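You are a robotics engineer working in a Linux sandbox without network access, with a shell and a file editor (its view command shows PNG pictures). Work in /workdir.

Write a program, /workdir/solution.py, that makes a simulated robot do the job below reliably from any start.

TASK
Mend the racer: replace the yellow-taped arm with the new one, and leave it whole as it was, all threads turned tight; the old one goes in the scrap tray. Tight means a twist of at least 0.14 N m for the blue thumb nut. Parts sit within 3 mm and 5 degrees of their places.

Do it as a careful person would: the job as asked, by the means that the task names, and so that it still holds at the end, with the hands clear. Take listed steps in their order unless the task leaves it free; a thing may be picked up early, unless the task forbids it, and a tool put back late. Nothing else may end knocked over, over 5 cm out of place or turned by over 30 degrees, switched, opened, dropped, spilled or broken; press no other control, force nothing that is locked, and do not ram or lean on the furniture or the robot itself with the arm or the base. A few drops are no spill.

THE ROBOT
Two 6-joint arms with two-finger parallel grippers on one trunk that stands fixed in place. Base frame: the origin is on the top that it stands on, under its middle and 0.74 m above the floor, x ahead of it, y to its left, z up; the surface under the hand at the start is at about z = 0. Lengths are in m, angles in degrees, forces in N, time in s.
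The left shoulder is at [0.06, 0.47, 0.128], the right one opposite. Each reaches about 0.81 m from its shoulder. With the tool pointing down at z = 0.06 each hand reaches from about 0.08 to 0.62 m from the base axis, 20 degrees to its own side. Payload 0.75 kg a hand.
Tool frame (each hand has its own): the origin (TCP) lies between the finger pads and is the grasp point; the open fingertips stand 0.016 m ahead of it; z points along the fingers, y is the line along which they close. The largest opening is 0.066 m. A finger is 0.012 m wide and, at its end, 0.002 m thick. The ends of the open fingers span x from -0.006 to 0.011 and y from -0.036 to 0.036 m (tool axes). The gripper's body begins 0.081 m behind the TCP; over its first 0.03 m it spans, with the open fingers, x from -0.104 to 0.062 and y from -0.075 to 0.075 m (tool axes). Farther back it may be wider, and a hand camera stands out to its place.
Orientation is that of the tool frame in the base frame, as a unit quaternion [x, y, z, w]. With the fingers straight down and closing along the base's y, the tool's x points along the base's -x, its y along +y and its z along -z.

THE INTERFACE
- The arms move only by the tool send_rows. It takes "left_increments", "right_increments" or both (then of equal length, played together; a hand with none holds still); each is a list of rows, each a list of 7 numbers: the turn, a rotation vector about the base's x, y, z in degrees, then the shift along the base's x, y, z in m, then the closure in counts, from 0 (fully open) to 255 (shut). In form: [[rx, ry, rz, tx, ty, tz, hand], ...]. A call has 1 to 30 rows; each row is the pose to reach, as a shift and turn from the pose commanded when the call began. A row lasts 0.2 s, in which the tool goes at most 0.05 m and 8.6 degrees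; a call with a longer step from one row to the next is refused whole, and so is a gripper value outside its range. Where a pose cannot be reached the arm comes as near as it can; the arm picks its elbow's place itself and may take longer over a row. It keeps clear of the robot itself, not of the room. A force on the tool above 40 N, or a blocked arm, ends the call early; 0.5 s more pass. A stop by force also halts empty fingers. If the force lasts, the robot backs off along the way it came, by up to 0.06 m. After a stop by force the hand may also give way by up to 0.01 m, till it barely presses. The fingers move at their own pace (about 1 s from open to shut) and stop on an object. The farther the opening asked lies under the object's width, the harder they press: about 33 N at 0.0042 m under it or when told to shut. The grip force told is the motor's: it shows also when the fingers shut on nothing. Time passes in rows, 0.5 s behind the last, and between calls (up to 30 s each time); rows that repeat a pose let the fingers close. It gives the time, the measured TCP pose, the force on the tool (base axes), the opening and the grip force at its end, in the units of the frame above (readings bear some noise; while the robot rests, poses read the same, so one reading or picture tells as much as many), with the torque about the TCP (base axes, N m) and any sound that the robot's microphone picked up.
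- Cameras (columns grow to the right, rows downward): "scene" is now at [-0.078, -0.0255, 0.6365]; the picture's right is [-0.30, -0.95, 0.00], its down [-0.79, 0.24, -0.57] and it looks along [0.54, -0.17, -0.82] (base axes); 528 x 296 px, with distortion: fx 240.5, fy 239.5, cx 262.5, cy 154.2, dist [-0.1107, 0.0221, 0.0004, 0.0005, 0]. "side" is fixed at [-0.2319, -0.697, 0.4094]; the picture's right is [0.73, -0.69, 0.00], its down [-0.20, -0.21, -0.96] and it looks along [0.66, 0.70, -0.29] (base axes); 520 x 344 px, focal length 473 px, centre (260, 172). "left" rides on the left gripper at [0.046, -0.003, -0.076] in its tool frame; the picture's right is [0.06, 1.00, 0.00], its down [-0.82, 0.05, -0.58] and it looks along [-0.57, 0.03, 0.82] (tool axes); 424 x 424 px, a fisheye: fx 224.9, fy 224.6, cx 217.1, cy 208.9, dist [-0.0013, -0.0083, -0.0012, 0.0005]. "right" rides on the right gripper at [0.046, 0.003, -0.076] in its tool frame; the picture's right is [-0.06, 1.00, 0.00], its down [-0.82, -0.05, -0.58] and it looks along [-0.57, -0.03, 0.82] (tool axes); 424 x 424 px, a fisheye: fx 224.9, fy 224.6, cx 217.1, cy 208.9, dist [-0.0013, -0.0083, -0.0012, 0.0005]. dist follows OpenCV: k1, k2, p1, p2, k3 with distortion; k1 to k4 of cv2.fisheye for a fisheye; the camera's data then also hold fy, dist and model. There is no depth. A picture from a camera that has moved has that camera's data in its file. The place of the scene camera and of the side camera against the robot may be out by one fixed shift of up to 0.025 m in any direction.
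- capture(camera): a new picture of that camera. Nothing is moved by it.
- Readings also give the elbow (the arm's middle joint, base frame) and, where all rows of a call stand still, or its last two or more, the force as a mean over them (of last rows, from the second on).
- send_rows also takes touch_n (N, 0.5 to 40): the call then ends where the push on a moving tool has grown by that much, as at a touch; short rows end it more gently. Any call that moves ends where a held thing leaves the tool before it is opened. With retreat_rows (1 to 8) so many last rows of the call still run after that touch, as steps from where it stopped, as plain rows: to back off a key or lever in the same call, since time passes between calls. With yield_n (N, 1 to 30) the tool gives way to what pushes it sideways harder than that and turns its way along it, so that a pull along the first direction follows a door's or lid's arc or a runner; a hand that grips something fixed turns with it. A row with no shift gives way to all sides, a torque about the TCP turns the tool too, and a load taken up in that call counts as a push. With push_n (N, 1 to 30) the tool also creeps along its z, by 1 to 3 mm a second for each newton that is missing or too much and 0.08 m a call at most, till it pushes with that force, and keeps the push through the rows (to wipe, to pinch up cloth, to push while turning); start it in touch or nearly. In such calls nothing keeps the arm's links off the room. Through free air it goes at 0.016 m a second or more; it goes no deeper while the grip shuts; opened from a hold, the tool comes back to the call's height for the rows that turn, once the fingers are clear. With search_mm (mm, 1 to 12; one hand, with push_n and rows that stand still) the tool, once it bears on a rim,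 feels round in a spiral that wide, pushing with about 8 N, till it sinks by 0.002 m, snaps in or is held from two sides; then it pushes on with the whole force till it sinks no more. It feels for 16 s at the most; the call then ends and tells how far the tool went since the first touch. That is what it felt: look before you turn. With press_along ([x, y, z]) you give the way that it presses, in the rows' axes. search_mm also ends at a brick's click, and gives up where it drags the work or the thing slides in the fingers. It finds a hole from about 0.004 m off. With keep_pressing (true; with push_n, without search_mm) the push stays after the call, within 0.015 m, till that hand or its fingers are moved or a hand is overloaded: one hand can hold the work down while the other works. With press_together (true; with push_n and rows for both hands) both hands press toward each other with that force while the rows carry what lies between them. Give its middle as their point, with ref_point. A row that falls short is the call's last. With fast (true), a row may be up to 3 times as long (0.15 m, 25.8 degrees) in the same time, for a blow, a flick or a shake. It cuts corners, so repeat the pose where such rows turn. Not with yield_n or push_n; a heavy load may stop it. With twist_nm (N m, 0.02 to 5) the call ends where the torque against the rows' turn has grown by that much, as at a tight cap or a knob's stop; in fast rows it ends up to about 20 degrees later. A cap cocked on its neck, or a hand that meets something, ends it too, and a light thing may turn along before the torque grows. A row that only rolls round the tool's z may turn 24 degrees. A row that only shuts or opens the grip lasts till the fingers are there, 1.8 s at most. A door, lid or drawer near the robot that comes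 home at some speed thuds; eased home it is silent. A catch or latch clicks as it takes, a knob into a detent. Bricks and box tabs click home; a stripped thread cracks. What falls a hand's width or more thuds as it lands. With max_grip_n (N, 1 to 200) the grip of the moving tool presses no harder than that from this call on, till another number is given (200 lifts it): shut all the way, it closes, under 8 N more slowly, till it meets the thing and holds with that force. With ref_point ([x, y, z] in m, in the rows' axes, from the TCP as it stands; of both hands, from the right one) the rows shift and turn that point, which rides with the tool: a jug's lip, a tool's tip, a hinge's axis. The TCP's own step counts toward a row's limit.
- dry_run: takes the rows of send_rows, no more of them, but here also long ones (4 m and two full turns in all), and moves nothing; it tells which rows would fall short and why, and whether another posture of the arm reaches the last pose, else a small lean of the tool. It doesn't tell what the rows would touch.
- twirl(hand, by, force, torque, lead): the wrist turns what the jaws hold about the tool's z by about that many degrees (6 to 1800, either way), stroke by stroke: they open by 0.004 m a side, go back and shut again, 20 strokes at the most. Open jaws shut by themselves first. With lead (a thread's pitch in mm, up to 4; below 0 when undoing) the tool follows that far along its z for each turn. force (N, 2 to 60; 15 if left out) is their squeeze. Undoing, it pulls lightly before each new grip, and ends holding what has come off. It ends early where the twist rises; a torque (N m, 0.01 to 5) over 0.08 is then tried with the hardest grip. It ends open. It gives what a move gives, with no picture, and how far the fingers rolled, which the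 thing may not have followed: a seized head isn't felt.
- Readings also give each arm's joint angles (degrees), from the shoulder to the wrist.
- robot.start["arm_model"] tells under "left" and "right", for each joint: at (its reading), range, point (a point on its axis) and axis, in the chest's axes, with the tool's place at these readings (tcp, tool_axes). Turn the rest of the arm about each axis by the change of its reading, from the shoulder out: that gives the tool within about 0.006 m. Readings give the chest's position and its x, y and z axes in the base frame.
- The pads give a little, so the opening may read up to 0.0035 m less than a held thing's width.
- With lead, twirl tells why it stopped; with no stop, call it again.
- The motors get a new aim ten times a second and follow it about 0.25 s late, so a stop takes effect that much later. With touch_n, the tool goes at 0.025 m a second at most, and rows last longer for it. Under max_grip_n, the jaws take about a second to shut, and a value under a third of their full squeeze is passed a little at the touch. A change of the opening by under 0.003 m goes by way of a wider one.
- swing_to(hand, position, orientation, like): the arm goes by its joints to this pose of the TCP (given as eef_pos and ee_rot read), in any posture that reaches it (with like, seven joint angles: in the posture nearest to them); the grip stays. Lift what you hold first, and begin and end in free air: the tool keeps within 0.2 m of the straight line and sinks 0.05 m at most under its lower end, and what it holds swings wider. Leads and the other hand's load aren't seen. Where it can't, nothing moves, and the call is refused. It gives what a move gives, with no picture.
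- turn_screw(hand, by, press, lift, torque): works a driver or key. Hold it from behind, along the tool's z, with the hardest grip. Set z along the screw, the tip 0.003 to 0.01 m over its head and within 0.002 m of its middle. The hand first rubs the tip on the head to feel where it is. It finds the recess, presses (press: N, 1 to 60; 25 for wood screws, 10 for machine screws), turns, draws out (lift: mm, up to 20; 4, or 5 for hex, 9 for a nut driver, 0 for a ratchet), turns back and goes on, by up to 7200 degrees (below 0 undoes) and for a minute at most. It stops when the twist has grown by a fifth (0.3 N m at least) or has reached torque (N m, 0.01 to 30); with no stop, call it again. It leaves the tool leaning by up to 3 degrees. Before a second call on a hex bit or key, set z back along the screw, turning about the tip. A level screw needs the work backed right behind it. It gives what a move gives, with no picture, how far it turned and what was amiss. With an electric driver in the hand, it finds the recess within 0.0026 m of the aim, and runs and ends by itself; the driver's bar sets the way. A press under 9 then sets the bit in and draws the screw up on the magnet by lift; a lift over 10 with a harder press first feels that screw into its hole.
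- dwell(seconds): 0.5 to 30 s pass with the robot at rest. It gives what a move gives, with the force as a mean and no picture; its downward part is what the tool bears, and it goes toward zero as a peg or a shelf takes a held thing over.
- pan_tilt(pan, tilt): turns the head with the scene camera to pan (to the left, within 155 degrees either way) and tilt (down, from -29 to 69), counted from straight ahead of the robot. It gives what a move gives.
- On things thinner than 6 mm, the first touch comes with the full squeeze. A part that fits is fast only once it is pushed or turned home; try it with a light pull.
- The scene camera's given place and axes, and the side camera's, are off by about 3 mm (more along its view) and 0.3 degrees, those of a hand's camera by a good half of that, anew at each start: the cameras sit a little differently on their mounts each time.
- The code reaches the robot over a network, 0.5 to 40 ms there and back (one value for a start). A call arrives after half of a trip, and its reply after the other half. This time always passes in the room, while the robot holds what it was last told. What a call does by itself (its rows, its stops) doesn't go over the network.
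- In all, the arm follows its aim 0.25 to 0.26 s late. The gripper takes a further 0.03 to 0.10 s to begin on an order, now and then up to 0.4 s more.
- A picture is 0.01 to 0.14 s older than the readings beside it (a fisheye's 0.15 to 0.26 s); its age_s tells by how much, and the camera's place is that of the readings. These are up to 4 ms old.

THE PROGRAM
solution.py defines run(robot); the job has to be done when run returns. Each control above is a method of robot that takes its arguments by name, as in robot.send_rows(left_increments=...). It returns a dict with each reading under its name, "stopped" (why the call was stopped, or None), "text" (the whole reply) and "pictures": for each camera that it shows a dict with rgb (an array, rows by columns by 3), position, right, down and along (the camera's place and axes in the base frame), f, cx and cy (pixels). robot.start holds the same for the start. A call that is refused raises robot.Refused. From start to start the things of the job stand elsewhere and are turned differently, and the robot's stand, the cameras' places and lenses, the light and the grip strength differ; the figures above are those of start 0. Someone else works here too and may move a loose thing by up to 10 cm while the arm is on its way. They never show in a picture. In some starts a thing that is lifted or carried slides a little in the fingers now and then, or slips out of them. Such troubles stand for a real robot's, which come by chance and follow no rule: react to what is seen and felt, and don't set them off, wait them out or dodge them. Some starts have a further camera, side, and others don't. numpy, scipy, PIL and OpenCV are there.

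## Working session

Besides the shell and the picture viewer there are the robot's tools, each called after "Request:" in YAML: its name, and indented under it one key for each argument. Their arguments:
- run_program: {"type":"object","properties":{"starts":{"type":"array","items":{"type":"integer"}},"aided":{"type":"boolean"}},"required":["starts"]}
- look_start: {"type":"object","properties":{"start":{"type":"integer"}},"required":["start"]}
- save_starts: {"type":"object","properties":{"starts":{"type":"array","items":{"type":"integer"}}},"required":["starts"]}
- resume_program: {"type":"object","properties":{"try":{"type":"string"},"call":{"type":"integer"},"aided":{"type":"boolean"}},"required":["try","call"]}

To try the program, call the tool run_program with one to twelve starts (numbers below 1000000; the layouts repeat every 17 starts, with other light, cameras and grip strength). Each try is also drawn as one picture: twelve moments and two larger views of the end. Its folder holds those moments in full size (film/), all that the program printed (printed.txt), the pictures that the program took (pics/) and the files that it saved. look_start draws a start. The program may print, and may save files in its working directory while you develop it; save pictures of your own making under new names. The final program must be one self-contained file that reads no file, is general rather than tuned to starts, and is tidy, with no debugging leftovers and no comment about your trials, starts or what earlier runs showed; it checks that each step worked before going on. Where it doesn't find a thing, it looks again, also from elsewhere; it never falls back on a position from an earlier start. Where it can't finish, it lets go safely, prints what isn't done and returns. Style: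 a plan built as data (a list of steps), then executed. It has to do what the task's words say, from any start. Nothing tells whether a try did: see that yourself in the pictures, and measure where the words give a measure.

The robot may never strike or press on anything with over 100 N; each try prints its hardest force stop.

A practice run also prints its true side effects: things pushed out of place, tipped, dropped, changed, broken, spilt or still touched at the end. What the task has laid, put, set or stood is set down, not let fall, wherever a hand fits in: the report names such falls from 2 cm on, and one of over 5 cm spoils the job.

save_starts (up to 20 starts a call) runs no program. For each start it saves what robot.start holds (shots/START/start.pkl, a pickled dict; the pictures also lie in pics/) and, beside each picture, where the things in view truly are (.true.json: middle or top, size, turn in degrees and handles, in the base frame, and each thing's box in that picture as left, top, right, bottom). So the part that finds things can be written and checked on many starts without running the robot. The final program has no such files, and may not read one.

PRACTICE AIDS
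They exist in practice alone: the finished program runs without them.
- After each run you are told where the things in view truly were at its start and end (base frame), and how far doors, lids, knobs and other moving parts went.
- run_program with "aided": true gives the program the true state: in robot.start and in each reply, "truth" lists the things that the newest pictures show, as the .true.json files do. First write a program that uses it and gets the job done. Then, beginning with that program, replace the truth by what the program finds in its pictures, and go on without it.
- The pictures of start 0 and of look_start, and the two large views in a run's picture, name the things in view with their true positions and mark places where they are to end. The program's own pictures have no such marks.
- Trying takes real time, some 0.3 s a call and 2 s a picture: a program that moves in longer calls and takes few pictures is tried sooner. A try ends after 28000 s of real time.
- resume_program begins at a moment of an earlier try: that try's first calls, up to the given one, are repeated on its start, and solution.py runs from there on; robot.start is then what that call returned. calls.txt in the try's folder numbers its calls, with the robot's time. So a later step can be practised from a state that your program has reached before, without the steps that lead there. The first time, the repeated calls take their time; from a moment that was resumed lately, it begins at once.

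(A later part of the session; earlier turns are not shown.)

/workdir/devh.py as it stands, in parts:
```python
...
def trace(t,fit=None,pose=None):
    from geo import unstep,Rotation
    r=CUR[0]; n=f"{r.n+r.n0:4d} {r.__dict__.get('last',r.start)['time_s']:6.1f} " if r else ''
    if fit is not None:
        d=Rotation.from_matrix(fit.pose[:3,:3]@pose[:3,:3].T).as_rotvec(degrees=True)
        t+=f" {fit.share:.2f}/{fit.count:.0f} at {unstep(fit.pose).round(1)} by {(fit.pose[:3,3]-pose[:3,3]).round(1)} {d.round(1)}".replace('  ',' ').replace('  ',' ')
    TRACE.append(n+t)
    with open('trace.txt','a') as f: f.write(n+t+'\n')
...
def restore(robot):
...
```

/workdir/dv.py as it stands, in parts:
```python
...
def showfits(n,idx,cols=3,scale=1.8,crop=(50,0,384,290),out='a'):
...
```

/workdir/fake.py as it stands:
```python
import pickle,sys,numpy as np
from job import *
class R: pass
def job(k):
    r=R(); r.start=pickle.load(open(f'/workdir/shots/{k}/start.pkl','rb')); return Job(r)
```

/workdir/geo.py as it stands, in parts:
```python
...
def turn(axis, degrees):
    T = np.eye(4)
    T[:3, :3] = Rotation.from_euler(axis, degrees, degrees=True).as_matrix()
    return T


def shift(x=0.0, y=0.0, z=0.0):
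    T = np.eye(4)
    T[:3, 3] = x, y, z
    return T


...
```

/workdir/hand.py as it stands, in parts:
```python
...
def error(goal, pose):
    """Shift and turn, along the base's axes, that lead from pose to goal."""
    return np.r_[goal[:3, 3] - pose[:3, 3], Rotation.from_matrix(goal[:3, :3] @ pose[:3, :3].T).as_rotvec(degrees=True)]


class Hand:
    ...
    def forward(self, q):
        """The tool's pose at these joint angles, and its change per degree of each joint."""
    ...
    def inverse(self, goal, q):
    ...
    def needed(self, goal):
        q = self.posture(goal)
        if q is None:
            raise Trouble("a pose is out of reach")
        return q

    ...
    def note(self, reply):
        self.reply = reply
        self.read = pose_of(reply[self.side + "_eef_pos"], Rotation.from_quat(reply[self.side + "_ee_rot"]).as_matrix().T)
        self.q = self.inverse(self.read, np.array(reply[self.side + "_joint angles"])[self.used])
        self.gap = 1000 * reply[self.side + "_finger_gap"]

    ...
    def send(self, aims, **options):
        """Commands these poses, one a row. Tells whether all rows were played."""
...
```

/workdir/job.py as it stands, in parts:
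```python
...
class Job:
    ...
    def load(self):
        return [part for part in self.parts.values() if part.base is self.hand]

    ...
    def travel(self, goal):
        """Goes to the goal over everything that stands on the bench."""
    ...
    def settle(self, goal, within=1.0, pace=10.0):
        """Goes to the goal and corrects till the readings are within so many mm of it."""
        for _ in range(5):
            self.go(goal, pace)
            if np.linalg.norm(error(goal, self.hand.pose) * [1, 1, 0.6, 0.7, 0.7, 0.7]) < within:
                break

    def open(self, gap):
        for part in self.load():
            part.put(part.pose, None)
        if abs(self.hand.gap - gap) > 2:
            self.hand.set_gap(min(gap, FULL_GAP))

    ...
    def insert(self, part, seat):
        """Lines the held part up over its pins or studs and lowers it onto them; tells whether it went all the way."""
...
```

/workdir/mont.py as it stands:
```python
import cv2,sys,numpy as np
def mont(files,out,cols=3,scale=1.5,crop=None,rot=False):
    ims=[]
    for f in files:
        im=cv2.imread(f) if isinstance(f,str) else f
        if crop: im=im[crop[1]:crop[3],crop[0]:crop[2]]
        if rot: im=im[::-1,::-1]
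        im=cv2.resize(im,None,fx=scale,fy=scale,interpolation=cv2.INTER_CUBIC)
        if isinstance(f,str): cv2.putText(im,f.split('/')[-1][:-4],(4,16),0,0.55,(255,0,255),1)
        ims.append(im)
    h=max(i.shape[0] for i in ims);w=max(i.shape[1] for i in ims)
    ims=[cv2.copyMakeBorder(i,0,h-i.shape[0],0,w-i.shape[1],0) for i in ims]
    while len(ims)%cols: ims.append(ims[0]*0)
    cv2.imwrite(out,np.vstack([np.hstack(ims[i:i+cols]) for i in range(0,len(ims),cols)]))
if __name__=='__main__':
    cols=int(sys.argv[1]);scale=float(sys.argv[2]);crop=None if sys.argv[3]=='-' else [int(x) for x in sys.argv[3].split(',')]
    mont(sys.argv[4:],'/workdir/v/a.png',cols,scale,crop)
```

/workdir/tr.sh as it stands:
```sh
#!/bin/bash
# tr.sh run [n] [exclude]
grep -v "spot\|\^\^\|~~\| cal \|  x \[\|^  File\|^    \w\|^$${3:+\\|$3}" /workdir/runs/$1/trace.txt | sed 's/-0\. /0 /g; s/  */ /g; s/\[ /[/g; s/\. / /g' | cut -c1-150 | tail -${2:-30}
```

```bash
cd /workdir && ./tr.sh 018_start0 900 | awk '$1>=241 && $1<=261 || $1>=327 && $1<=351 || $1>=383&&$1<=390' | grep body | cut -c1-110;  python -c "
from dv import *
showfits('018_start0',['245','247','349','351','390','418'],3,1.35,(50,0,374,300))"
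```

```text
 241 405.2 body 0.79/92 at [334.6 -133.1 -0.4 -0.1 0 -0.6] by [0.2 -0.4 0.1] [0 0 0.7]
 243 406.7 body 0.81/99 at [335 -132.3 -0.4 -0.2 0 -0.5] by [0.4 0.8 0 ] [0 0 0.]
 245 408.2 body 0.79/92 at [334.8 -132.4 -0.3 -0.1 0 -0.5] by [-0.2 -0.1 0.2] [0 0 0.1]
 247 409.9 body 0.79/90 at [335 -132 -0.2 -0.1 0 -0.2] by [0.2 0.4 0.1] [0 0 0.3]
 249 411.8 body 0.80/89 at [334.9 -132.2 -0.3 -0.1 0 -0.5] by [-0.1 -0.2 -0.1] [0 0 -0.3]
 251 413.3 body 0.83/97 at [334.9 -132.3 -0.3 -0.1 0 -0.5] by [0 -0.2 0 ] [0 0 -0.1]
 253 414.8 body 0.78/92 at [334.7 -132.3 -0.3 -0.1 0 -0.4] by [-0.2 0 0 ] [0 0 0.1]
 255 416.5 body 0.79/95 at [334.9 -131.9 -0.5 -0.2 0 -0.6] by [0.2 0.4 -0.2] [0 0 -0.2]
 257 418.1 body 0.80/95 at [335.4 -132.2 -0.4 -0.1 0 -0.6] by [0.5 -0.2 0.1] [0 0 0.1]
 259 419.6 body 0.81/92 at [335 -132.2 -0.1 -0.1 0 -0.4] by [-0.5 0 0.3] [0 0 0.2]
 261 421.4 body 0.82/96 at [335.3 -131.3 -0.3 -0.1 0 -0.6] by [0.4 0.9 -0.2] [0 0 -0.2]
 327 486.4 body 0.90/63 at [336.4 -132.5 -0.1 0 0 -1.2] by [0.3 -2 0.4] [0.1 0.1 -0.3]
 329 488.1 body 0.74/71 at [332.5 -132 0.1 0 0 -1.2] by [-3.9 0.6 0.2] [0 0 -0.]
 331 489.9 body 0.74/78 at [332.6 -131.9 0 0 0 -1.1] by [0.1 0 -0.1] [0 0 0.1]
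 333 491.4 body 0.73/76 at [333.1 -132 -0.1 0 0 -1.2] by [0.5 -0.1 -0.1] [0 0 -0.1]
 335 493.1 body 0.78/81 at [332.9 -132.1 -0.1 0 0 -1.2] by [-0.2 0 0 ] [0 0 0.]
 337 494.9 body 0.91/81 at [336.8 -131.9 -0.2 0 0 -1.2] by [3.9 0.2 -0.1] [0 0 -0.1]
 339 496.6 body 0.80/69 at [336.1 -132.4 0.1 0 0 -1.2] by [-0.6 -0.6 0.3] [0 0 0.1]
 341 498.4 body 0.80/83 at [335.9 -132.9 0.1 -0.1 0.1 -1.3] by [-0.2 -0.4 0 ] [0 0.1 -0.1]
 343 500.2 body 0.82/83 at [335.9 -132.6 0.2 0 0.1 -1.2] by [0 0.3 0.1] [0.1 0 0.1]
 345 501.9 body 0.97/75 at [336.2 -132.5 0.1 0 0.1 -1.2] by [0.3 0.1 -0.1] [0 0 -0.]
 347 503.5 body 0.83/80 at [332.2 -132.3 -0.1 0 0 -1.2] by [-4.1 0.1 -0.2] [0 0 0.]
 349 505.2 body 0.96/87 at [336.2 -132.4 -0.1 0 0.1 -1.2] by [4 0 0.] [0 0 -0.1]
 351 507.0 body 0.79/74 at [332 -132.5 -0.2 0 0 -1.2] by [-4.1 -0.1 0 ] [0 0 0.1]
 383 534.2 body 0.82/91 at [331 -132.5 0 0 0 -1.3] by [-0.3 0.2 0 ] [0 0 -0.1]
 385 536.0 body 0.76/93 at [330.8 -132.4 0 0 0 -1.2] by [-0.1 0 0 ] [0 0 0.1]
 387 538.0 body 0.77/99 at [330.5 -132.7 0 0 -0.1 -1.2] by [-0.3 -0.3 0 ] [0 -0.1 0.1]
 390 540.9 body 0.78/113 at [332.2 -132.7 0.4 0 -0.1 -1.4] by [1.7 0 0.4] [-0.1 0 -0.2]
```

View /workdir/v/a.png

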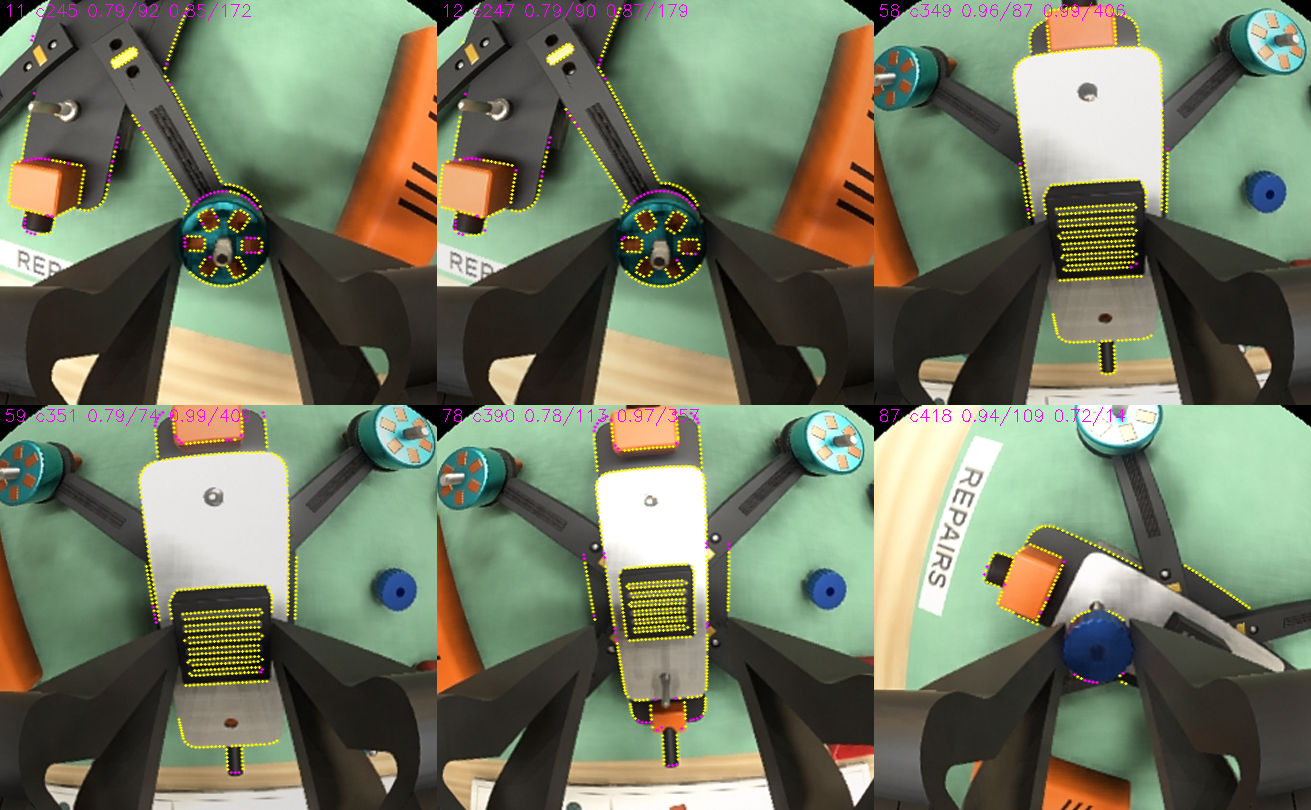

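```bash
cd /workdir && cat > moves.py <<'E'
import sys,pickle,numpy as np,glob,os
from job import *
import fake
np.set_printoptions(precision=2,suppress=True,linewidth=180)
def moves(d,side='right'):
    """per send_rows call: q before, commanded joints per row, q after"""
    L=pickle.load(open(f'/workdir/runs/{d}/log.pkl','rb')); j=fake.job(0); k=side=='left'; h=j.hands[k]; aim=None; out=[]
    t=open(f'/workdir/runs/{d}/trace.txt').readline()
    if 'restored' in t:
        jj=pickle.loads(pickle.load(open(t.split()[3],'rb'))[0]); h=jj.hands[k]; aim=h.aim
    for e in L:
        if e['kind']=='swing_to' and e['k']['hand']==side:
            aim=shift(*np.array(e['k']['position'])*1000); aim[:3,:3]=Rotation.from_quat(e['k']['orientation']).as_matrix(); h.note(e['o'])
        if e['kind']=='send_rows' and side+'_increments' in e['k']:
            A=[]
            for r in e['k'][side+'_increments']:
                T=aim.copy(); T[:3,3]+=np.array(r[3:6])*1000; T[:3,:3]=Rotation.from_rotvec(r[:3],degrees=True).as_matrix()@T[:3,:3]; A.append(T)
            c0=h.inverse(aim,h.q); aim=A[-1]; q0=h.q.copy(); h.note(e['o'])
            if e['o']['stopped']: aim=h.read
            out.append(dict(n=e['n'],q0=q0,q=h.q.copy(),c0=c0,c=np.array([h.inverse(a,h.q) for a in A]),o=e['o']))
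    return out
if __name__=='__main__':
    for m in moves(sys.argv[1]):
        if int(sys.argv[2])<=m['n']<=int(sys.argv[3]) and len(m['c'])>3:
            s=[0,1,2,4]; print(m['n'],len(m['c']),'dq',(m['q']-m['q0'])[s],'push-q0',(m['c'][-2]-m['q0'])[s],'push-q',(m['c'][-2]-m['q'])[s],'rel-q',(m['c'][-1]-m['q'])[s])
E
python moves.py 018_start0 240 296
```

```text
240 5 dq [-0.25  0.44  1.17 -1.61] push-q0 [-0.64  0.11  1.13 -2.1 ] push-q [-0.39 -0.32 -0.03 -0.49] rel-q [-0.09 -1.05 -0.43 -0.27]
242 4 dq [-0.47  0.    0.43 -1.34] push-q0 [-0.81 -0.35  0.37 -1.2 ] push-q [-0.34 -0.36 -0.06  0.13] rel-q [-0.03 -0.9  -0.47  0.37]
244 4 dq [-0.06  0.72  0.04  0.04] push-q0 [ 0.27  0.35 -0.17  0.34] push-q [ 0.33 -0.37 -0.21  0.3 ] rel-q [ 0.08 -1.09 -0.48  0.13]
246 5 dq [ 0.22  0.2   0.47 -0.68] push-q0 [ 0.54  0.11  0.43 -1.06] push-q [ 0.31 -0.09 -0.04 -0.39] rel-q [-0.   -0.79 -0.46 -0.18]
248 6 dq [-1.2  -0.13 -2.27  3.97] push-q0 [-1.36 -1.21 -3.38  4.3 ] push-q [-0.16 -1.08 -1.11  0.33] rel-q [ 0.15 -0.95 -0.69  0.13]
250 4 dq [ 0.38  0.39  0.12 -0.64] push-q0 [ 0.54  0.08  0.   -0.77] push-q [ 0.16 -0.3  -0.12 -0.13] rel-q [-0.14 -1.01 -0.55  0.07]
252 4 dq [-0.2   0.27  0.15 -0.61] push-q0 [-0.49 -0.03  0.19 -0.75] push-q [-0.29 -0.3   0.03 -0.14] rel-q [-0.   -1.01 -0.4   0.07]
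254 5 dq [ 0.27 -0.99 -0.46  1.39] push-q0 [ 0.17 -2.35 -1.34  1.53] push-q [-0.11 -1.36 -0.88  0.14] rel-q [-0.22 -0.65 -0.43 -0.07]
256 5 dq [-0.11  0.99  0.12 -0.8 ] push-q0 [-0.55  0.59  0.27 -1.05] push-q [-0.44 -0.4   0.16 -0.25] rel-q [-0.17 -1.08 -0.29 -0.05]
258 4 dq [-0.1   0.02  0.8  -0.73] push-q0 [-0.59 -0.21  0.49 -0.83] push-q [-0.48 -0.23 -0.31 -0.11] rel-q [-0.2  -0.89 -0.77  0.1 ]
260 5 dq [-0.06 -0.94 -1.04  1.38] push-q0 [-0.34 -2.22 -1.92  1.64] push-q [-0.28 -1.28 -0.88  0.27] rel-q [-0.17 -0.62 -0.45  0.07]
262 5 dq [ 0.09  0.92  0.17 -0.59] push-q0 [-0.02  0.66  0.13 -0.76] push-q [-0.11 -0.26 -0.04 -0.18] rel-q [-0.21 -0.9  -0.46  0.02]
264 4 dq [-0.18 -0.12  0.53 -0.91] push-q0 [-0.59 -1.41  0.61 -0.87] push-q [-0.41 -1.3   0.07  0.03] rel-q [-0.13 -0.79 -0.35  0.23]
266 5 dq [-0.03 -0.51 -0.64  1.4 ] push-q0 [ 0.17 -1.97 -1.36  1.77] push-q [ 0.19 -1.46 -0.72  0.37] rel-q [-0.01 -0.83 -0.28  0.19]
268 5 dq [ 0.06  0.68  0.26 -0.38] push-q0 [ 0.36  0.15  0.47 -0.65] push-q [ 0.3  -0.53  0.2  -0.26] rel-q [ 0.01 -1.16 -0.22 -0.07]
270 4 dq [-0.   -0.28  0.79 -1.22] push-q0 [ 0.24 -1.7   0.67 -1.01] push-q [ 0.25 -1.42 -0.12  0.21] rel-q [ 0.02 -0.82 -0.55  0.41]
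272 5 dq [-0.09 -0.62 -0.44  1.53] push-q0 [ 0.1  -1.9  -1.76  2.04] push-q [ 0.19 -1.28 -1.33  0.51] rel-q [ 0.11 -0.7  -0.91  0.33]
274 4 dq [ 0.08  0.67 -0.26 -0.43] push-q0 [ 0.45  0.34 -1.36 -0.48] push-q [ 0.37 -0.33 -1.1  -0.05] rel-q [ 0.07 -0.9  -0.65  0.14]
276 4 dq [ 0.03  0.12  0.27 -0.53] push-q0 [ 0.44 -0.15  0.17 -0.73] push-q [ 0.41 -0.27 -0.1  -0.2 ] rel-q [ 0.1  -0.83 -0.55 -0.01]
278 5 dq [-0.08 -0.36 -0.86  1.21] push-q0 [ 0.28 -1.92 -1.68  1.47] push-q [ 0.36 -1.56 -0.82  0.27] rel-q [ 0.23 -1.   -0.36  0.05]
280 4 dq [ 0.07  0.2   0.61 -0.64] push-q0 [ 0.6  -0.16  0.56 -0.95] push-q [ 0.53 -0.36 -0.05 -0.31] rel-q [ 0.21 -0.94 -0.49 -0.1 ]
282 4 dq [ 0.32  0.04  0.45 -0.72] push-q0 [ 0.57 -0.24  0.42 -1.01] push-q [ 0.25 -0.28 -0.03 -0.29] rel-q [-0.07 -0.86 -0.47 -0.07]
284 5 dq [-0.15 -0.35 -0.68  1.03] push-q0 [-0.4  -2.02 -1.52  1.4 ] push-q [-0.25 -1.66 -0.84  0.37] rel-q [ 0.05 -1.08 -0.39  0.14]
286 4 dq [ 0.05  0.32  0.41 -0.56] push-q0 [-0.13 -0.11  0.23 -0.63] push-q [-0.18 -0.44 -0.18 -0.07] rel-q [-0.03 -1.03 -0.62  0.17]
288 4 dq [ 0.07  0.02  0.43 -0.52] push-q0 [-0.44 -1.01  0.3  -0.72] push-q [-0.5  -1.02 -0.12 -0.2 ] rel-q [-0.19 -1.02 -0.54  0.03]
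290 5 dq [-0.19 -0.7  -0.73  1.33] push-q0 [-0.5  -2.17 -1.63  1.49] push-q [-0.31 -1.47 -0.89  0.16] rel-q [-0.02 -0.87 -0.47 -0.08]
292 5 dq [ 0.01  0.45  0.11 -0.56] push-q0 [ 0.07  0.17  0.16 -0.94] push-q [ 0.07 -0.28  0.05 -0.38] rel-q [-0.02 -0.86 -0.37 -0.16]
294 4 dq [ 0.02  0.54  0.2  -1.04] push-q0 [-0.01  0.13  0.33 -1.07] push-q [-0.03 -0.41  0.14 -0.03] rel-q [-0.05 -1.   -0.29  0.21]
296 5 dq [ 0.01  0.49  0.4  -0.88] push-q0 [ 0.17  0.28  0.45 -0.81] push-q [ 0.16 -0.2   0.06  0.07] rel-q [ 0.02 -0.78 -0.38  0.28]
```

```bash
cd /workdir && python - <<'E'
from moves import *
M=[m for m in moves('018_start0') if 240<=m['n']<=296]
o=M[0]['o']; print({k:v for k,v in o.items() if k.startswith('right')})
S=[e for e in pickle.load(open('runs/018_start0/log.pkl','rb')) if e['kind']=='shot']; print({k:v for k,v in S[12]['pic'].items() if k!='rgb'})
D=np.array([m['q']-np.array(m['o']['right_joint angles'])[[0,1,3,4,5,6]] for m in M]); print('q - reading: mean',D.mean(0),'sd',D.std(0).round(3))
for name,Q in (('pose',lambda m:m['q']),('joint',lambda m:np.array(m['o']['right_joint angles'])[[0,1,3,4,5,6]]+D.mean(0))):
  for jn in range(6):
    r=np.array([[(m['c'][-2]-Q(m))[jn],(m['c'][-2]-m['c'][-1])[jn],(m['q']-m['q0'])[jn]] for m in M if len(m['c'])>3])
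    print(name,jn,[(int(k.sum()),r[k,0].mean().round(2),r[k,0].std().round(2)) for k in ((r[:,1]>0.05)&(r[:,2]>.15),(r[:,1]<-.05)&(r[:,2]<-.15)) if k.sum()>1])
E
```

```text
{'right_eef_pos': [0.2483, -0.1997, 0.0689], 'right_ee_rot': [0.986, 0.149, 0.071, -0.032], 'right_force': [0.1, -0.3, -0.9], 'right_moment': [0.02, 0.0, -0.06], 'right_finger_gap': 0.0267, 'right_grip_force': 16.5, 'right_joint angles': [57.3, -1.9, 0.0, 125.1, -4.9, 48.7, -136.9], 'right_elbow': [0.0853, -0.4293, 0.4318], "right joints allow a turn about the tool's z of": [310.0, -30.0]}
{'position': array([ 0.28, -0.2 ,  0.14]), 'right': array([ 0.26, -0.96, -0.05]), 'down': array([-0.86, -0.26,  0.45]), 'along': array([-0.44, -0.08, -0.89]), 'f': 224.9, 'cx': 217.1, 'cy': 208.9, 'fy': 224.6, 'dist': array([-0.  , -0.01, -0.  ,  0.  ]), 'model': 'fisheye', 'age_s': 0.219}
q - reading: mean [ 0.01 -0.01  0.01 -0.01  0.02  0.03] sd [0.04 0.04 0.06 0.07 0.08 0.11]
pose 0 [(4, np.float64(0.15), np.float64(0.16)), (7, np.float64(-0.31), np.float64(0.08))]
pose 1 [(14, np.float64(-0.33), np.float64(0.1)), (8, np.float64(-1.44), np.float64(0.12))]
pose 2 [(16, np.float64(-0.04), np.float64(0.12)), (9, np.float64(-0.95), np.float64(0.18))]
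pose 3 [(6, np.float64(-0.1), np.float64(0.15)), (6, np.float64(-0.04), np.float64(0.1))]
pose 4 [(8, np.float64(0.3), np.float64(0.11)), (20, np.float64(-0.15), np.float64(0.18))]
pose 5 [(10, np.float64(0.27), np.float64(0.19)), (10, np.float64(-0.21), np.float64(0.21))]
joint 0 [(4, np.float64(0.21), np.float64(0.17)), (7, np.float64(-0.31), np.float64(0.07))]
joint 1 [(14, np.float64(-0.33), np.float64(0.09)), (8, np.float64(-1.44), np.float64(0.13))]
joint 2 [(16, np.float64(-0.04), np.float64(0.14)), (9, np.float64(-0.96), np.float64(0.19))]
joint 3 [(6, np.float64(-0.06), np.float64(0.09)), (6, np.float64(-0.08), np.float64(0.12))]
joint 4 [(8, np.float64(0.31), np.float64(0.11)), (20, np.float64(-0.16), np.float64(0.15))]
joint 5 [(10, np.float64(0.29), np.float64(0.23)), (10, np.float64(-0.26), np.float64(0.16))]
```

```bash
cd /workdir && cp solution.py sol_dev.py && grep -n '===' runs/018_start0/trace.txt && cat > solution.py <<'E'
import sys; sys.path.insert(0,'/workdir')
from job import *
import devh,pickle
@devh.guard
def run(robot):
    j,k0=devh.restore(robot); h=j.hand
    base=shift(300,-150,95)@turn('z',20)@DOWN
    j.travel(base); j.settle(base); j.settle(base,0.1)
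    rng=np.random.default_rng(0); out=[]
    S=np.array([0.27,0.56,0.45,0.12,0.22,0.25]); sag=np.array([0,-0.89,-0.5,-0.05,0.05,0])
    def play(qs): h.send([h.forward(q)[0] for q in qs])
    for name in ('plain','slow','dither2','dither1','dither1b'):
        for i in range(16):
            goal=shift(*rng.normal(0,1.3,3))@base; end=h.needed(goal); q0=h.q.copy(); way=np.clip((end-q0)/.08,-1,1); c=end+sag
            if name=='plain': play([c+S*way]*3+[c])
            if name=='slow': play([q0+sag+(end-q0+S*way)*f for f in (.5,.65,.8,.9,.96,1,1,1)]+[c])
            if name=='dither2': play([c+S*a*np.array([1,1,-1,1,1,1]) for a in (1.6,-1.35,1.15,-1,.85,-.7) for _ in (0,1)]+[c])
            if name=='dither1': play([c+S*a*(-1)**k*np.array([1,1,-1,1,1,1]) for k,a in enumerate(np.linspace(2.6,.8,10))]+[c])
            if name=='dither1b': play([c+S*a*(-1)**k*np.array([1,1,-1,1,1,1]) for k,a in enumerate(np.linspace(2.0,.9,16))]+[c])
            out.append((name,end,q0,h.q.copy(),np.array(h.reply['right_joint angles'])[h.used],error(goal,h.pose)))
    pickle.dump(out,open('out.pkl','wb'))
E
```

```text
13: 222  372.1 === scrap old arm
128: 311  462.4 === mount new arm
231: 391  542.1 === mount plate
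292: 444  593.9 === <lambda> front nut
```

Request:
resume_program:
  try: "runs/015_start0"
  call: 198
  aided: true

```text
start 0: the program ran to its end; ended at 566 s after 88 calls; force stops 0; side effects: none; picture: runs/019_start0/film.png
truly, at the start (base frame, m): arm middle [0.377, -0.172, 0.038], turned -45.0 degrees; arm middle [0.377, -0.077, 0.038], turned 45.0 degrees; arm middle [0.283, -0.078, 0.038], turned 135.0 degrees; arm middle [0.386, -0.367, 0.03], turned 39.0 degrees; silver clamp plate middle [0.33, -0.125, 0.041], turned -90.0 degrees; orange canopy middle [0.33, -0.125, 0.051], turned -90.0 degrees; yellow-taped arm middle [0.283, -0.172, 0.038], turned -135.0 degrees; scrap top [0.42, 0.08, 0.013], turned -90.0 degrees; scrap tray middle [0.42, 0.08, 0.023], turned -90.0 degrees; racer body middle [0.334, -0.125, 0.034], turned -90.0 degrees; green repair board middle [0.33, -0.125, 0.014], turned -90.0 degrees; racer leaflet middle [0.608, -0.134, 0.133], turned -91.0 degrees; landing pad middle [0.366, 0.37, 0.001], its own corners [[0.208, 0.537, 0.001], [0.205, 0.21, 0.001], [0.535, 0.212, 0.001], [0.425, 0.393, 0.001]], 88% lying open; grey wire reel middle [0.699, 0.265, 0.377], turned 90.0 degrees
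truly, at the end (base frame, m): arm middle [0.377, -0.173, 0.038], turned -45.0 degrees; arm middle [0.377, -0.078, 0.038], turned 45.0 degrees; arm middle [0.283, -0.078, 0.038], turned 135.0 degrees; arm middle [0.386, -0.367, 0.03], turned 39.0 degrees; silver clamp plate middle [0.259, -0.353, 0.016], turned -90.0 degrees; blue thumb nut middle [0.332, -0.033, 0.016], turned -57.0 degrees; blue thumb nut middle [0.272, 0.006, 0.016], turned -56.0 degrees; orange canopy middle [0.319, -0.272, 0.023], turned -90.0 degrees; yellow-taped arm middle [0.283, -0.173, 0.038], turned -135.0 degrees; scrap top [0.42, 0.08, 0.013], turned -90.0 degrees; racer body middle [0.334, -0.125, 0.034], turned -90.0 degrees; green repair board middle [0.33, -0.125, 0.014], turned -90.0 degrees; scrap tray middle [0.42, 0.08, 0.023], turned -90.0 degrees; landing pad middle [0.366, 0.37, 0.001], its own corners [[0.208, 0.537, 0.001], [0.205, 0.21, 0.001], [0.535, 0.212, 0.001], [0.425, 0.393, 0.001]], 88% lying open; racer leaflet middle [0.608, -0.134, 0.133], turned -91.0 degrees
```

```bash
cd /workdir; cat > t12.py <<'E'
import pickle,sys,numpy as np
np.set_printoptions(precision=2,suppress=True,linewidth=180)
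O=pickle.load(open(f'runs/{sys.argv[1]}/out.pkl','rb'))
for n in dict.fromkeys(o[0] for o in O):
    R=[o for o in O if o[0]==n]; e=np.array([o[1]-o[4] for o in R]); x=np.array([o[5] for o in R])
    print(f'{n:9s} joint mean',e.mean(0),'sd',e.std(0),'xyz mean',x.mean(0)[:3],'sd',x.std(0)[:3])
E
python t12.py 019_start0
```

```text
plain     joint mean [-0.05 -0.1   0.04  0.08 -0.12  0.04] sd [0.1  0.17 0.21 0.1  0.14 0.13] xyz mean [0.07 0.31 0.4 ] sd [0.79 1.11 0.4 ]
slow      joint mean [-0.09 -0.13  0.09  0.09 -0.1   0.03] sd [0.1  0.15 0.15 0.05 0.18 0.13] xyz mean [0.18 0.   0.44] sd [0.61 0.72 0.75]
dither2   joint mean [-0.04 -0.14  0.05  0.1  -0.11 -0.03] sd [0.09 0.11 0.14 0.08 0.13 0.14] xyz mean [0.07 0.34 0.6 ] sd [0.85 0.85 0.54]
dither1   joint mean [-0.12 -0.19  0.09  0.08 -0.11 -0.01] sd [0.06 0.12 0.15 0.04 0.18 0.12] xyz mean [ 0.44 -0.15  0.91] sd [0.71 0.87 0.6 ]
dither1b  joint mean [-0.08 -0.12  0.05  0.08 -0.12 -0.03] sd [0.06 0.13 0.16 0.06 0.14 0.14] xyz mean [0.43 0.14 0.51] sd [0.66 0.8  0.64]
```

```bash
cd /workdir && python - <<'E'
import pickle,sys,numpy as np,cv2
np.set_printoptions(precision=2,suppress=True,linewidth=200)
O=pickle.load(open('runs/019_start0/out.pkl','rb'))
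E=np.array([o[1] for o in O]); Q=np.array([o[4] for o in O]); Q0=np.array([o[2] for o in O]); err=Q-E
im=np.full((600,1200,3),255,np.uint8); col=[(0,0,0),(128,128,128),(0,0,255),(0,160,0),(255,0,0)]
for r,jn in enumerate((0,1,2,4)):
    y0=75+150*r; cv2.line(im,(0,y0),(1200,y0),(200,200,200))
    for i in range(len(O)):
        cv2.circle(im,(int(300+(E[i,jn]-E[:,jn].mean())*230),int(y0-err[i,jn]*140)),3,col[i//16],-1)
        cv2.circle(im,(int(620+7*i),int(y0-err[i,jn]*140)),3,col[i//16],-1)
cv2.imwrite('v/a.png',im)
k=slice(32,None); e=err[k]-err[k].mean(0)
print('lag1',(e[1:]*e[:-1]).mean(0)/e.var(0)); print(np.corrcoef(e.T))
print('vs step',[np.corrcoef(e[:,j],(E-Q0)[k][:,j])[0,1].round(2) for j in range(6)])
E
```

```text
lag1 [ 0.28  0.07 -0.13 -0.07  0.03  0.34]
[[ 1.    0.21 -0.03 -0.16  0.08  0.5 ]
 [ 0.21  1.   -0.67 -0.1  -0.34 -0.01]
 [-0.03 -0.67  1.   -0.04  0.33 -0.02]
 [-0.16 -0.1  -0.04  1.    0.06 -0.34]
 [ 0.08 -0.34  0.33  0.06  1.    0.08]
 [ 0.5  -0.01 -0.02 -0.34  0.08  1.  ]]
vs step [np.float64(-0.04), np.float64(-0.56), np.float64(-0.39), np.float64(0.01), np.float64(0.16), np.float64(-0.15)]
```

View /workdir/v/a.png

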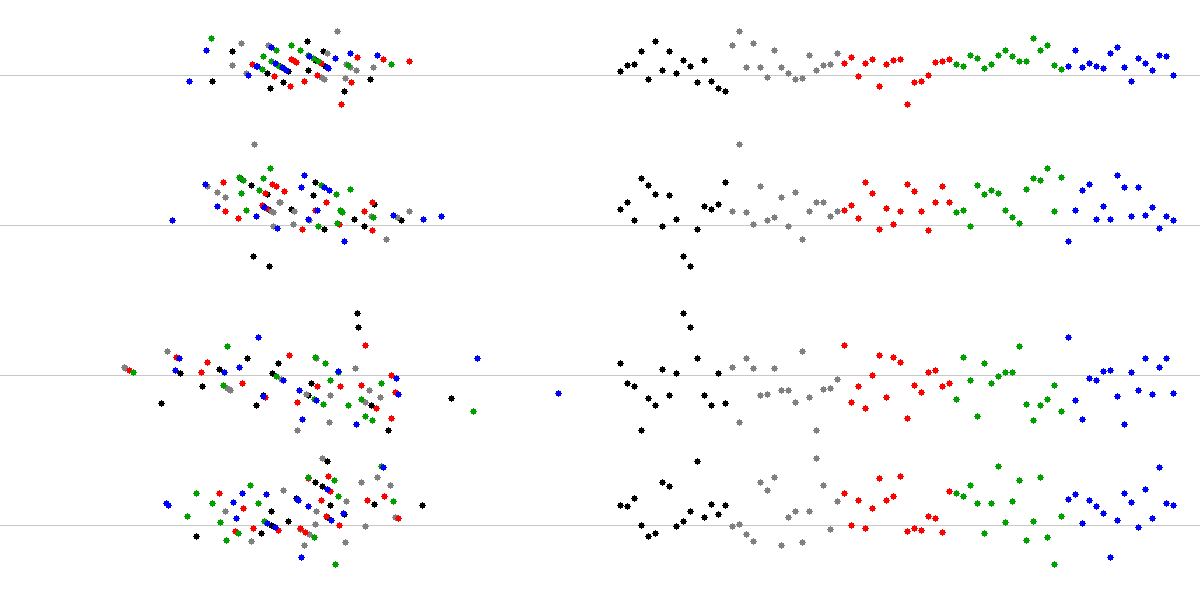

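```bash
cd /workdir && cat > solution.py <<'E'
import sys; sys.path.insert(0,'/workdir')
from job import *
import devh,pickle
@devh.guard
def run(robot):
    j,k0=devh.restore(robot); h=j.hand
    base=shift(300,-150,95)@turn('z',20)@DOWN
    j.travel(base); j.settle(base); j.settle(base,0.1)
    rng=np.random.default_rng(0); out=[]
    S=np.array([0.27,0.56,0.45,0.12,0.22,0.25]); sag=np.array([-.07,-1.0,-0.45,0.03,-0.06,0])
    def play(qs): h.send([h.forward(q)[0] for q in qs])
    def to(end,n=3):
        way=np.clip((end-h.q)/.05,-1,1); play([end+sag+S*way]*n+[end+sag])
    def rec(name,end): out.append((name,end,h.q.copy(),h.q.copy(),np.array(h.reply['right_joint angles'])[h.used],error(h.stand@h.forward(end+h.offsets)[0],h.pose)))
    A,B=h.needed(shift(z=6)@base),h.needed(base)
    for i in range(8): to(A); to(B); rec('same',B)
    for i in range(12):
        goal=shift(*rng.normal(0,1.3,3))@base; to(h.needed(goal)); rec('plain',h.needed(goal)); errs=[]
        for it in range(4):
            e=error(goal,h.pose)[:2]; errs.append(np.linalg.norm(e))
            J=h.forward(h.q+h.offsets)[1][:2,[3,4]]; end=h.q.copy(); end[[3,4]]+=np.linalg.solve(J,e); to(end); rec('wrist',end)
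        trace(f'{np.round(errs+[np.linalg.norm(error(goal,h.pose)[:2])],2)}')
        end=h.q+[0,1.2,0,0,0,0]; to(end); rec('sink',end)
    pickle.dump(out,open('out.pkl','wb'))
E
```

```text
(no output)
```

Request:
resume_program:
  try: "runs/015_start0"
  call: 198
  aided: true

```text
start 0: the program ran to its end; ended at 473 s after 100 calls; force stops 0; side effects: none; picture: runs/020_start0/film.png
truly, at the start (base frame, m): arm middle [0.377, -0.172, 0.038], turned -45.0 degrees; arm middle [0.377, -0.077, 0.038], turned 45.0 degrees; arm middle [0.283, -0.078, 0.038], turned 135.0 degrees; arm middle [0.386, -0.367, 0.03], turned 39.0 degrees; silver clamp plate middle [0.33, -0.125, 0.041], turned -90.0 degrees; orange canopy middle [0.33, -0.125, 0.051], turned -90.0 degrees; yellow-taped arm middle [0.283, -0.172, 0.038], turned -135.0 degrees; scrap top [0.42, 0.08, 0.013], turned -90.0 degrees; scrap tray middle [0.42, 0.08, 0.023], turned -90.0 degrees; racer body middle [0.334, -0.125, 0.034], turned -90.0 degrees; green repair board middle [0.33, -0.125, 0.014], turned -90.0 degrees; racer leaflet middle [0.608, -0.134, 0.133], turned -91.0 degrees; landing pad middle [0.366, 0.37, 0.001], its own corners [[0.208, 0.537, 0.001], [0.205, 0.21, 0.001], [0.535, 0.212, 0.001], [0.425, 0.393, 0.001]], 88% lying open; grey wire reel middle [0.699, 0.265, 0.377], turned 90.0 degrees
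truly, at the end (base frame, m): arm middle [0.377, -0.173, 0.038], turned -45.0 degrees; arm middle [0.377, -0.078, 0.038], turned 45.0 degrees; arm middle [0.283, -0.078, 0.038], turned 135.0 degrees; arm middle [0.386, -0.367, 0.03], turned 39.0 degrees; silver clamp plate middle [0.259, -0.353, 0.016], turned -90.0 degrees; blue thumb nut middle [0.332, -0.033, 0.016], turned -57.0 degrees; blue thumb nut middle [0.272, 0.006, 0.016], turned -56.0 degrees; orange canopy middle [0.319, -0.272, 0.023], turned -90.0 degrees; yellow-taped arm middle [0.283, -0.173, 0.038], turned -135.0 degrees; scrap top [0.42, 0.08, 0.013], turned -90.0 degrees; racer body middle [0.334, -0.125, 0.034], turned -90.0 degrees; green repair board middle [0.33, -0.125, 0.014], turned -90.0 degrees; scrap tray middle [0.42, 0.08, 0.023], turned -90.0 degrees; landing pad middle [0.366, 0.37, 0.001], its own corners [[0.208, 0.537, 0.001], [0.205, 0.21, 0.001], [0.535, 0.212, 0.001], [0.425, 0.393, 0.001]], 88% lying open; racer leaflet middle [0.608, -0.134, 0.133], turned -91.0 degrees
```

```bash
cd /workdir && python t12.py 020_start0; ./tr.sh 020_start0 12; python - <<'E'
import pickle,numpy as np
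np.set_printoptions(precision=2,suppress=True,linewidth=200)
O=pickle.load(open('/workdir/runs/020_start0/out.pkl','rb'))
for o in O[:8]: print(o[3]-o[1],o[4],o[5][:3])
E
```

```text
same      joint mean [-0.02  0.03  0.03  0.03 -0.04 -0.  ] sd [0.04 0.2  0.32 0.07 0.19 0.07] xyz mean [ 0.02  0.11 -0.36] sd [0.79 1.22 0.61]
plain     joint mean [-0.03 -0.08  0.07  0.06  0.04  0.02] sd [0.1  0.09 0.15 0.13 0.14 0.18] xyz mean [-0.35 -0.17  0.29] sd [0.77 0.62 0.64]
wrist     joint mean [-0.02 -0.01  0.03  0.04 -0.09 -0.01] sd [0.03 0.04 0.05 0.11 0.15 0.05] xyz mean [ 0.    0.26 -0.11] sd [0.45 0.45 0.12]
sink      joint mean [-0.02  0.13  0.03  0.06 -0.15 -0.03] sd [0.03 0.15 0.06 0.07 0.11 0.06] xyz mean [ 0.19  0.37 -1.14] sd [0.36 0.36 1.  ]
 231 383.9 [0.49 0.49 0.49 0.49 0.49]
 237 391.8 [1.28 0.18 0.83 0.63 0.54]
 243 399.8 [1.35 1 0.32 0.42 0.33]
 249 407.8 [0.28 0.55 0.53 0.55 0.62]
 255 415.7 [1.27 0.62 0.49 0.42 0.42]
 261 423.7 [0.41 0.9 1.1 0.69 1.11]
 267 431.7 [1.01 1.27 1.59 0.56 0.41]
 273 439.6 [0.88 1.2 0.47 1.09 0.75]
 279 447.6 [1.1 0.19 0.34 0.43 0.2 ]
 285 455.6 [0.96 0.44 0.38 1.35 0.69]
 291 463.5 [1.14 0.68 0.64 0.77 0.53]
 297 471.6 [1.67 0.53 0.39 0.25 0.25]
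[ 0.03  0.11  0.01 -0.09 -0.21  0.04] [ 53.2  12.2 100.    3.5  67.1  32.3] [-0.42 -0.46  0.86]
[ 0.02 -0.01 -0.16 -0.01  0.    0.  ] [53.1 12.1 99.7  3.6 67.4 32.3] [-0.43 -0.75 -0.82]
[-0.01 -0.44  0.57 -0.02  0.02 -0.03] [ 53.1  11.7 100.5   3.6  67.5  32.2] [ 1.67  2.46 -0.25]
[-0.02 -0.33  0.25 -0.11  0.15  0.01] [ 53.1  11.7 100.3   3.5  67.4  32.2] [ 0.66  1.66 -1.06]
[-0.01  0.19 -0.5  -0.02  0.31 -0.01] [53.1 12.3 99.4  3.6 67.6 32.2] [-1.05 -1.13 -1.13]
[-0.08  0.07 -0.19  0.07  0.21 -0.12] [53.1 12.1 99.8  3.6 67.6 32.2] [-0.42 -0.02 -0.42]
[ 0.14 -0.   -0.02 -0.01 -0.15  0.11] [53.2 12.1 99.9  3.6 67.2 32.3] [ 0.36 -1.07 -0.13]
[ 0.05 -0.1   0.15 -0.18 -0.23  0.2 ] [ 53.1  12.  100.1   3.4  67.1  32.4] [-0.23  0.13  0.04]
```

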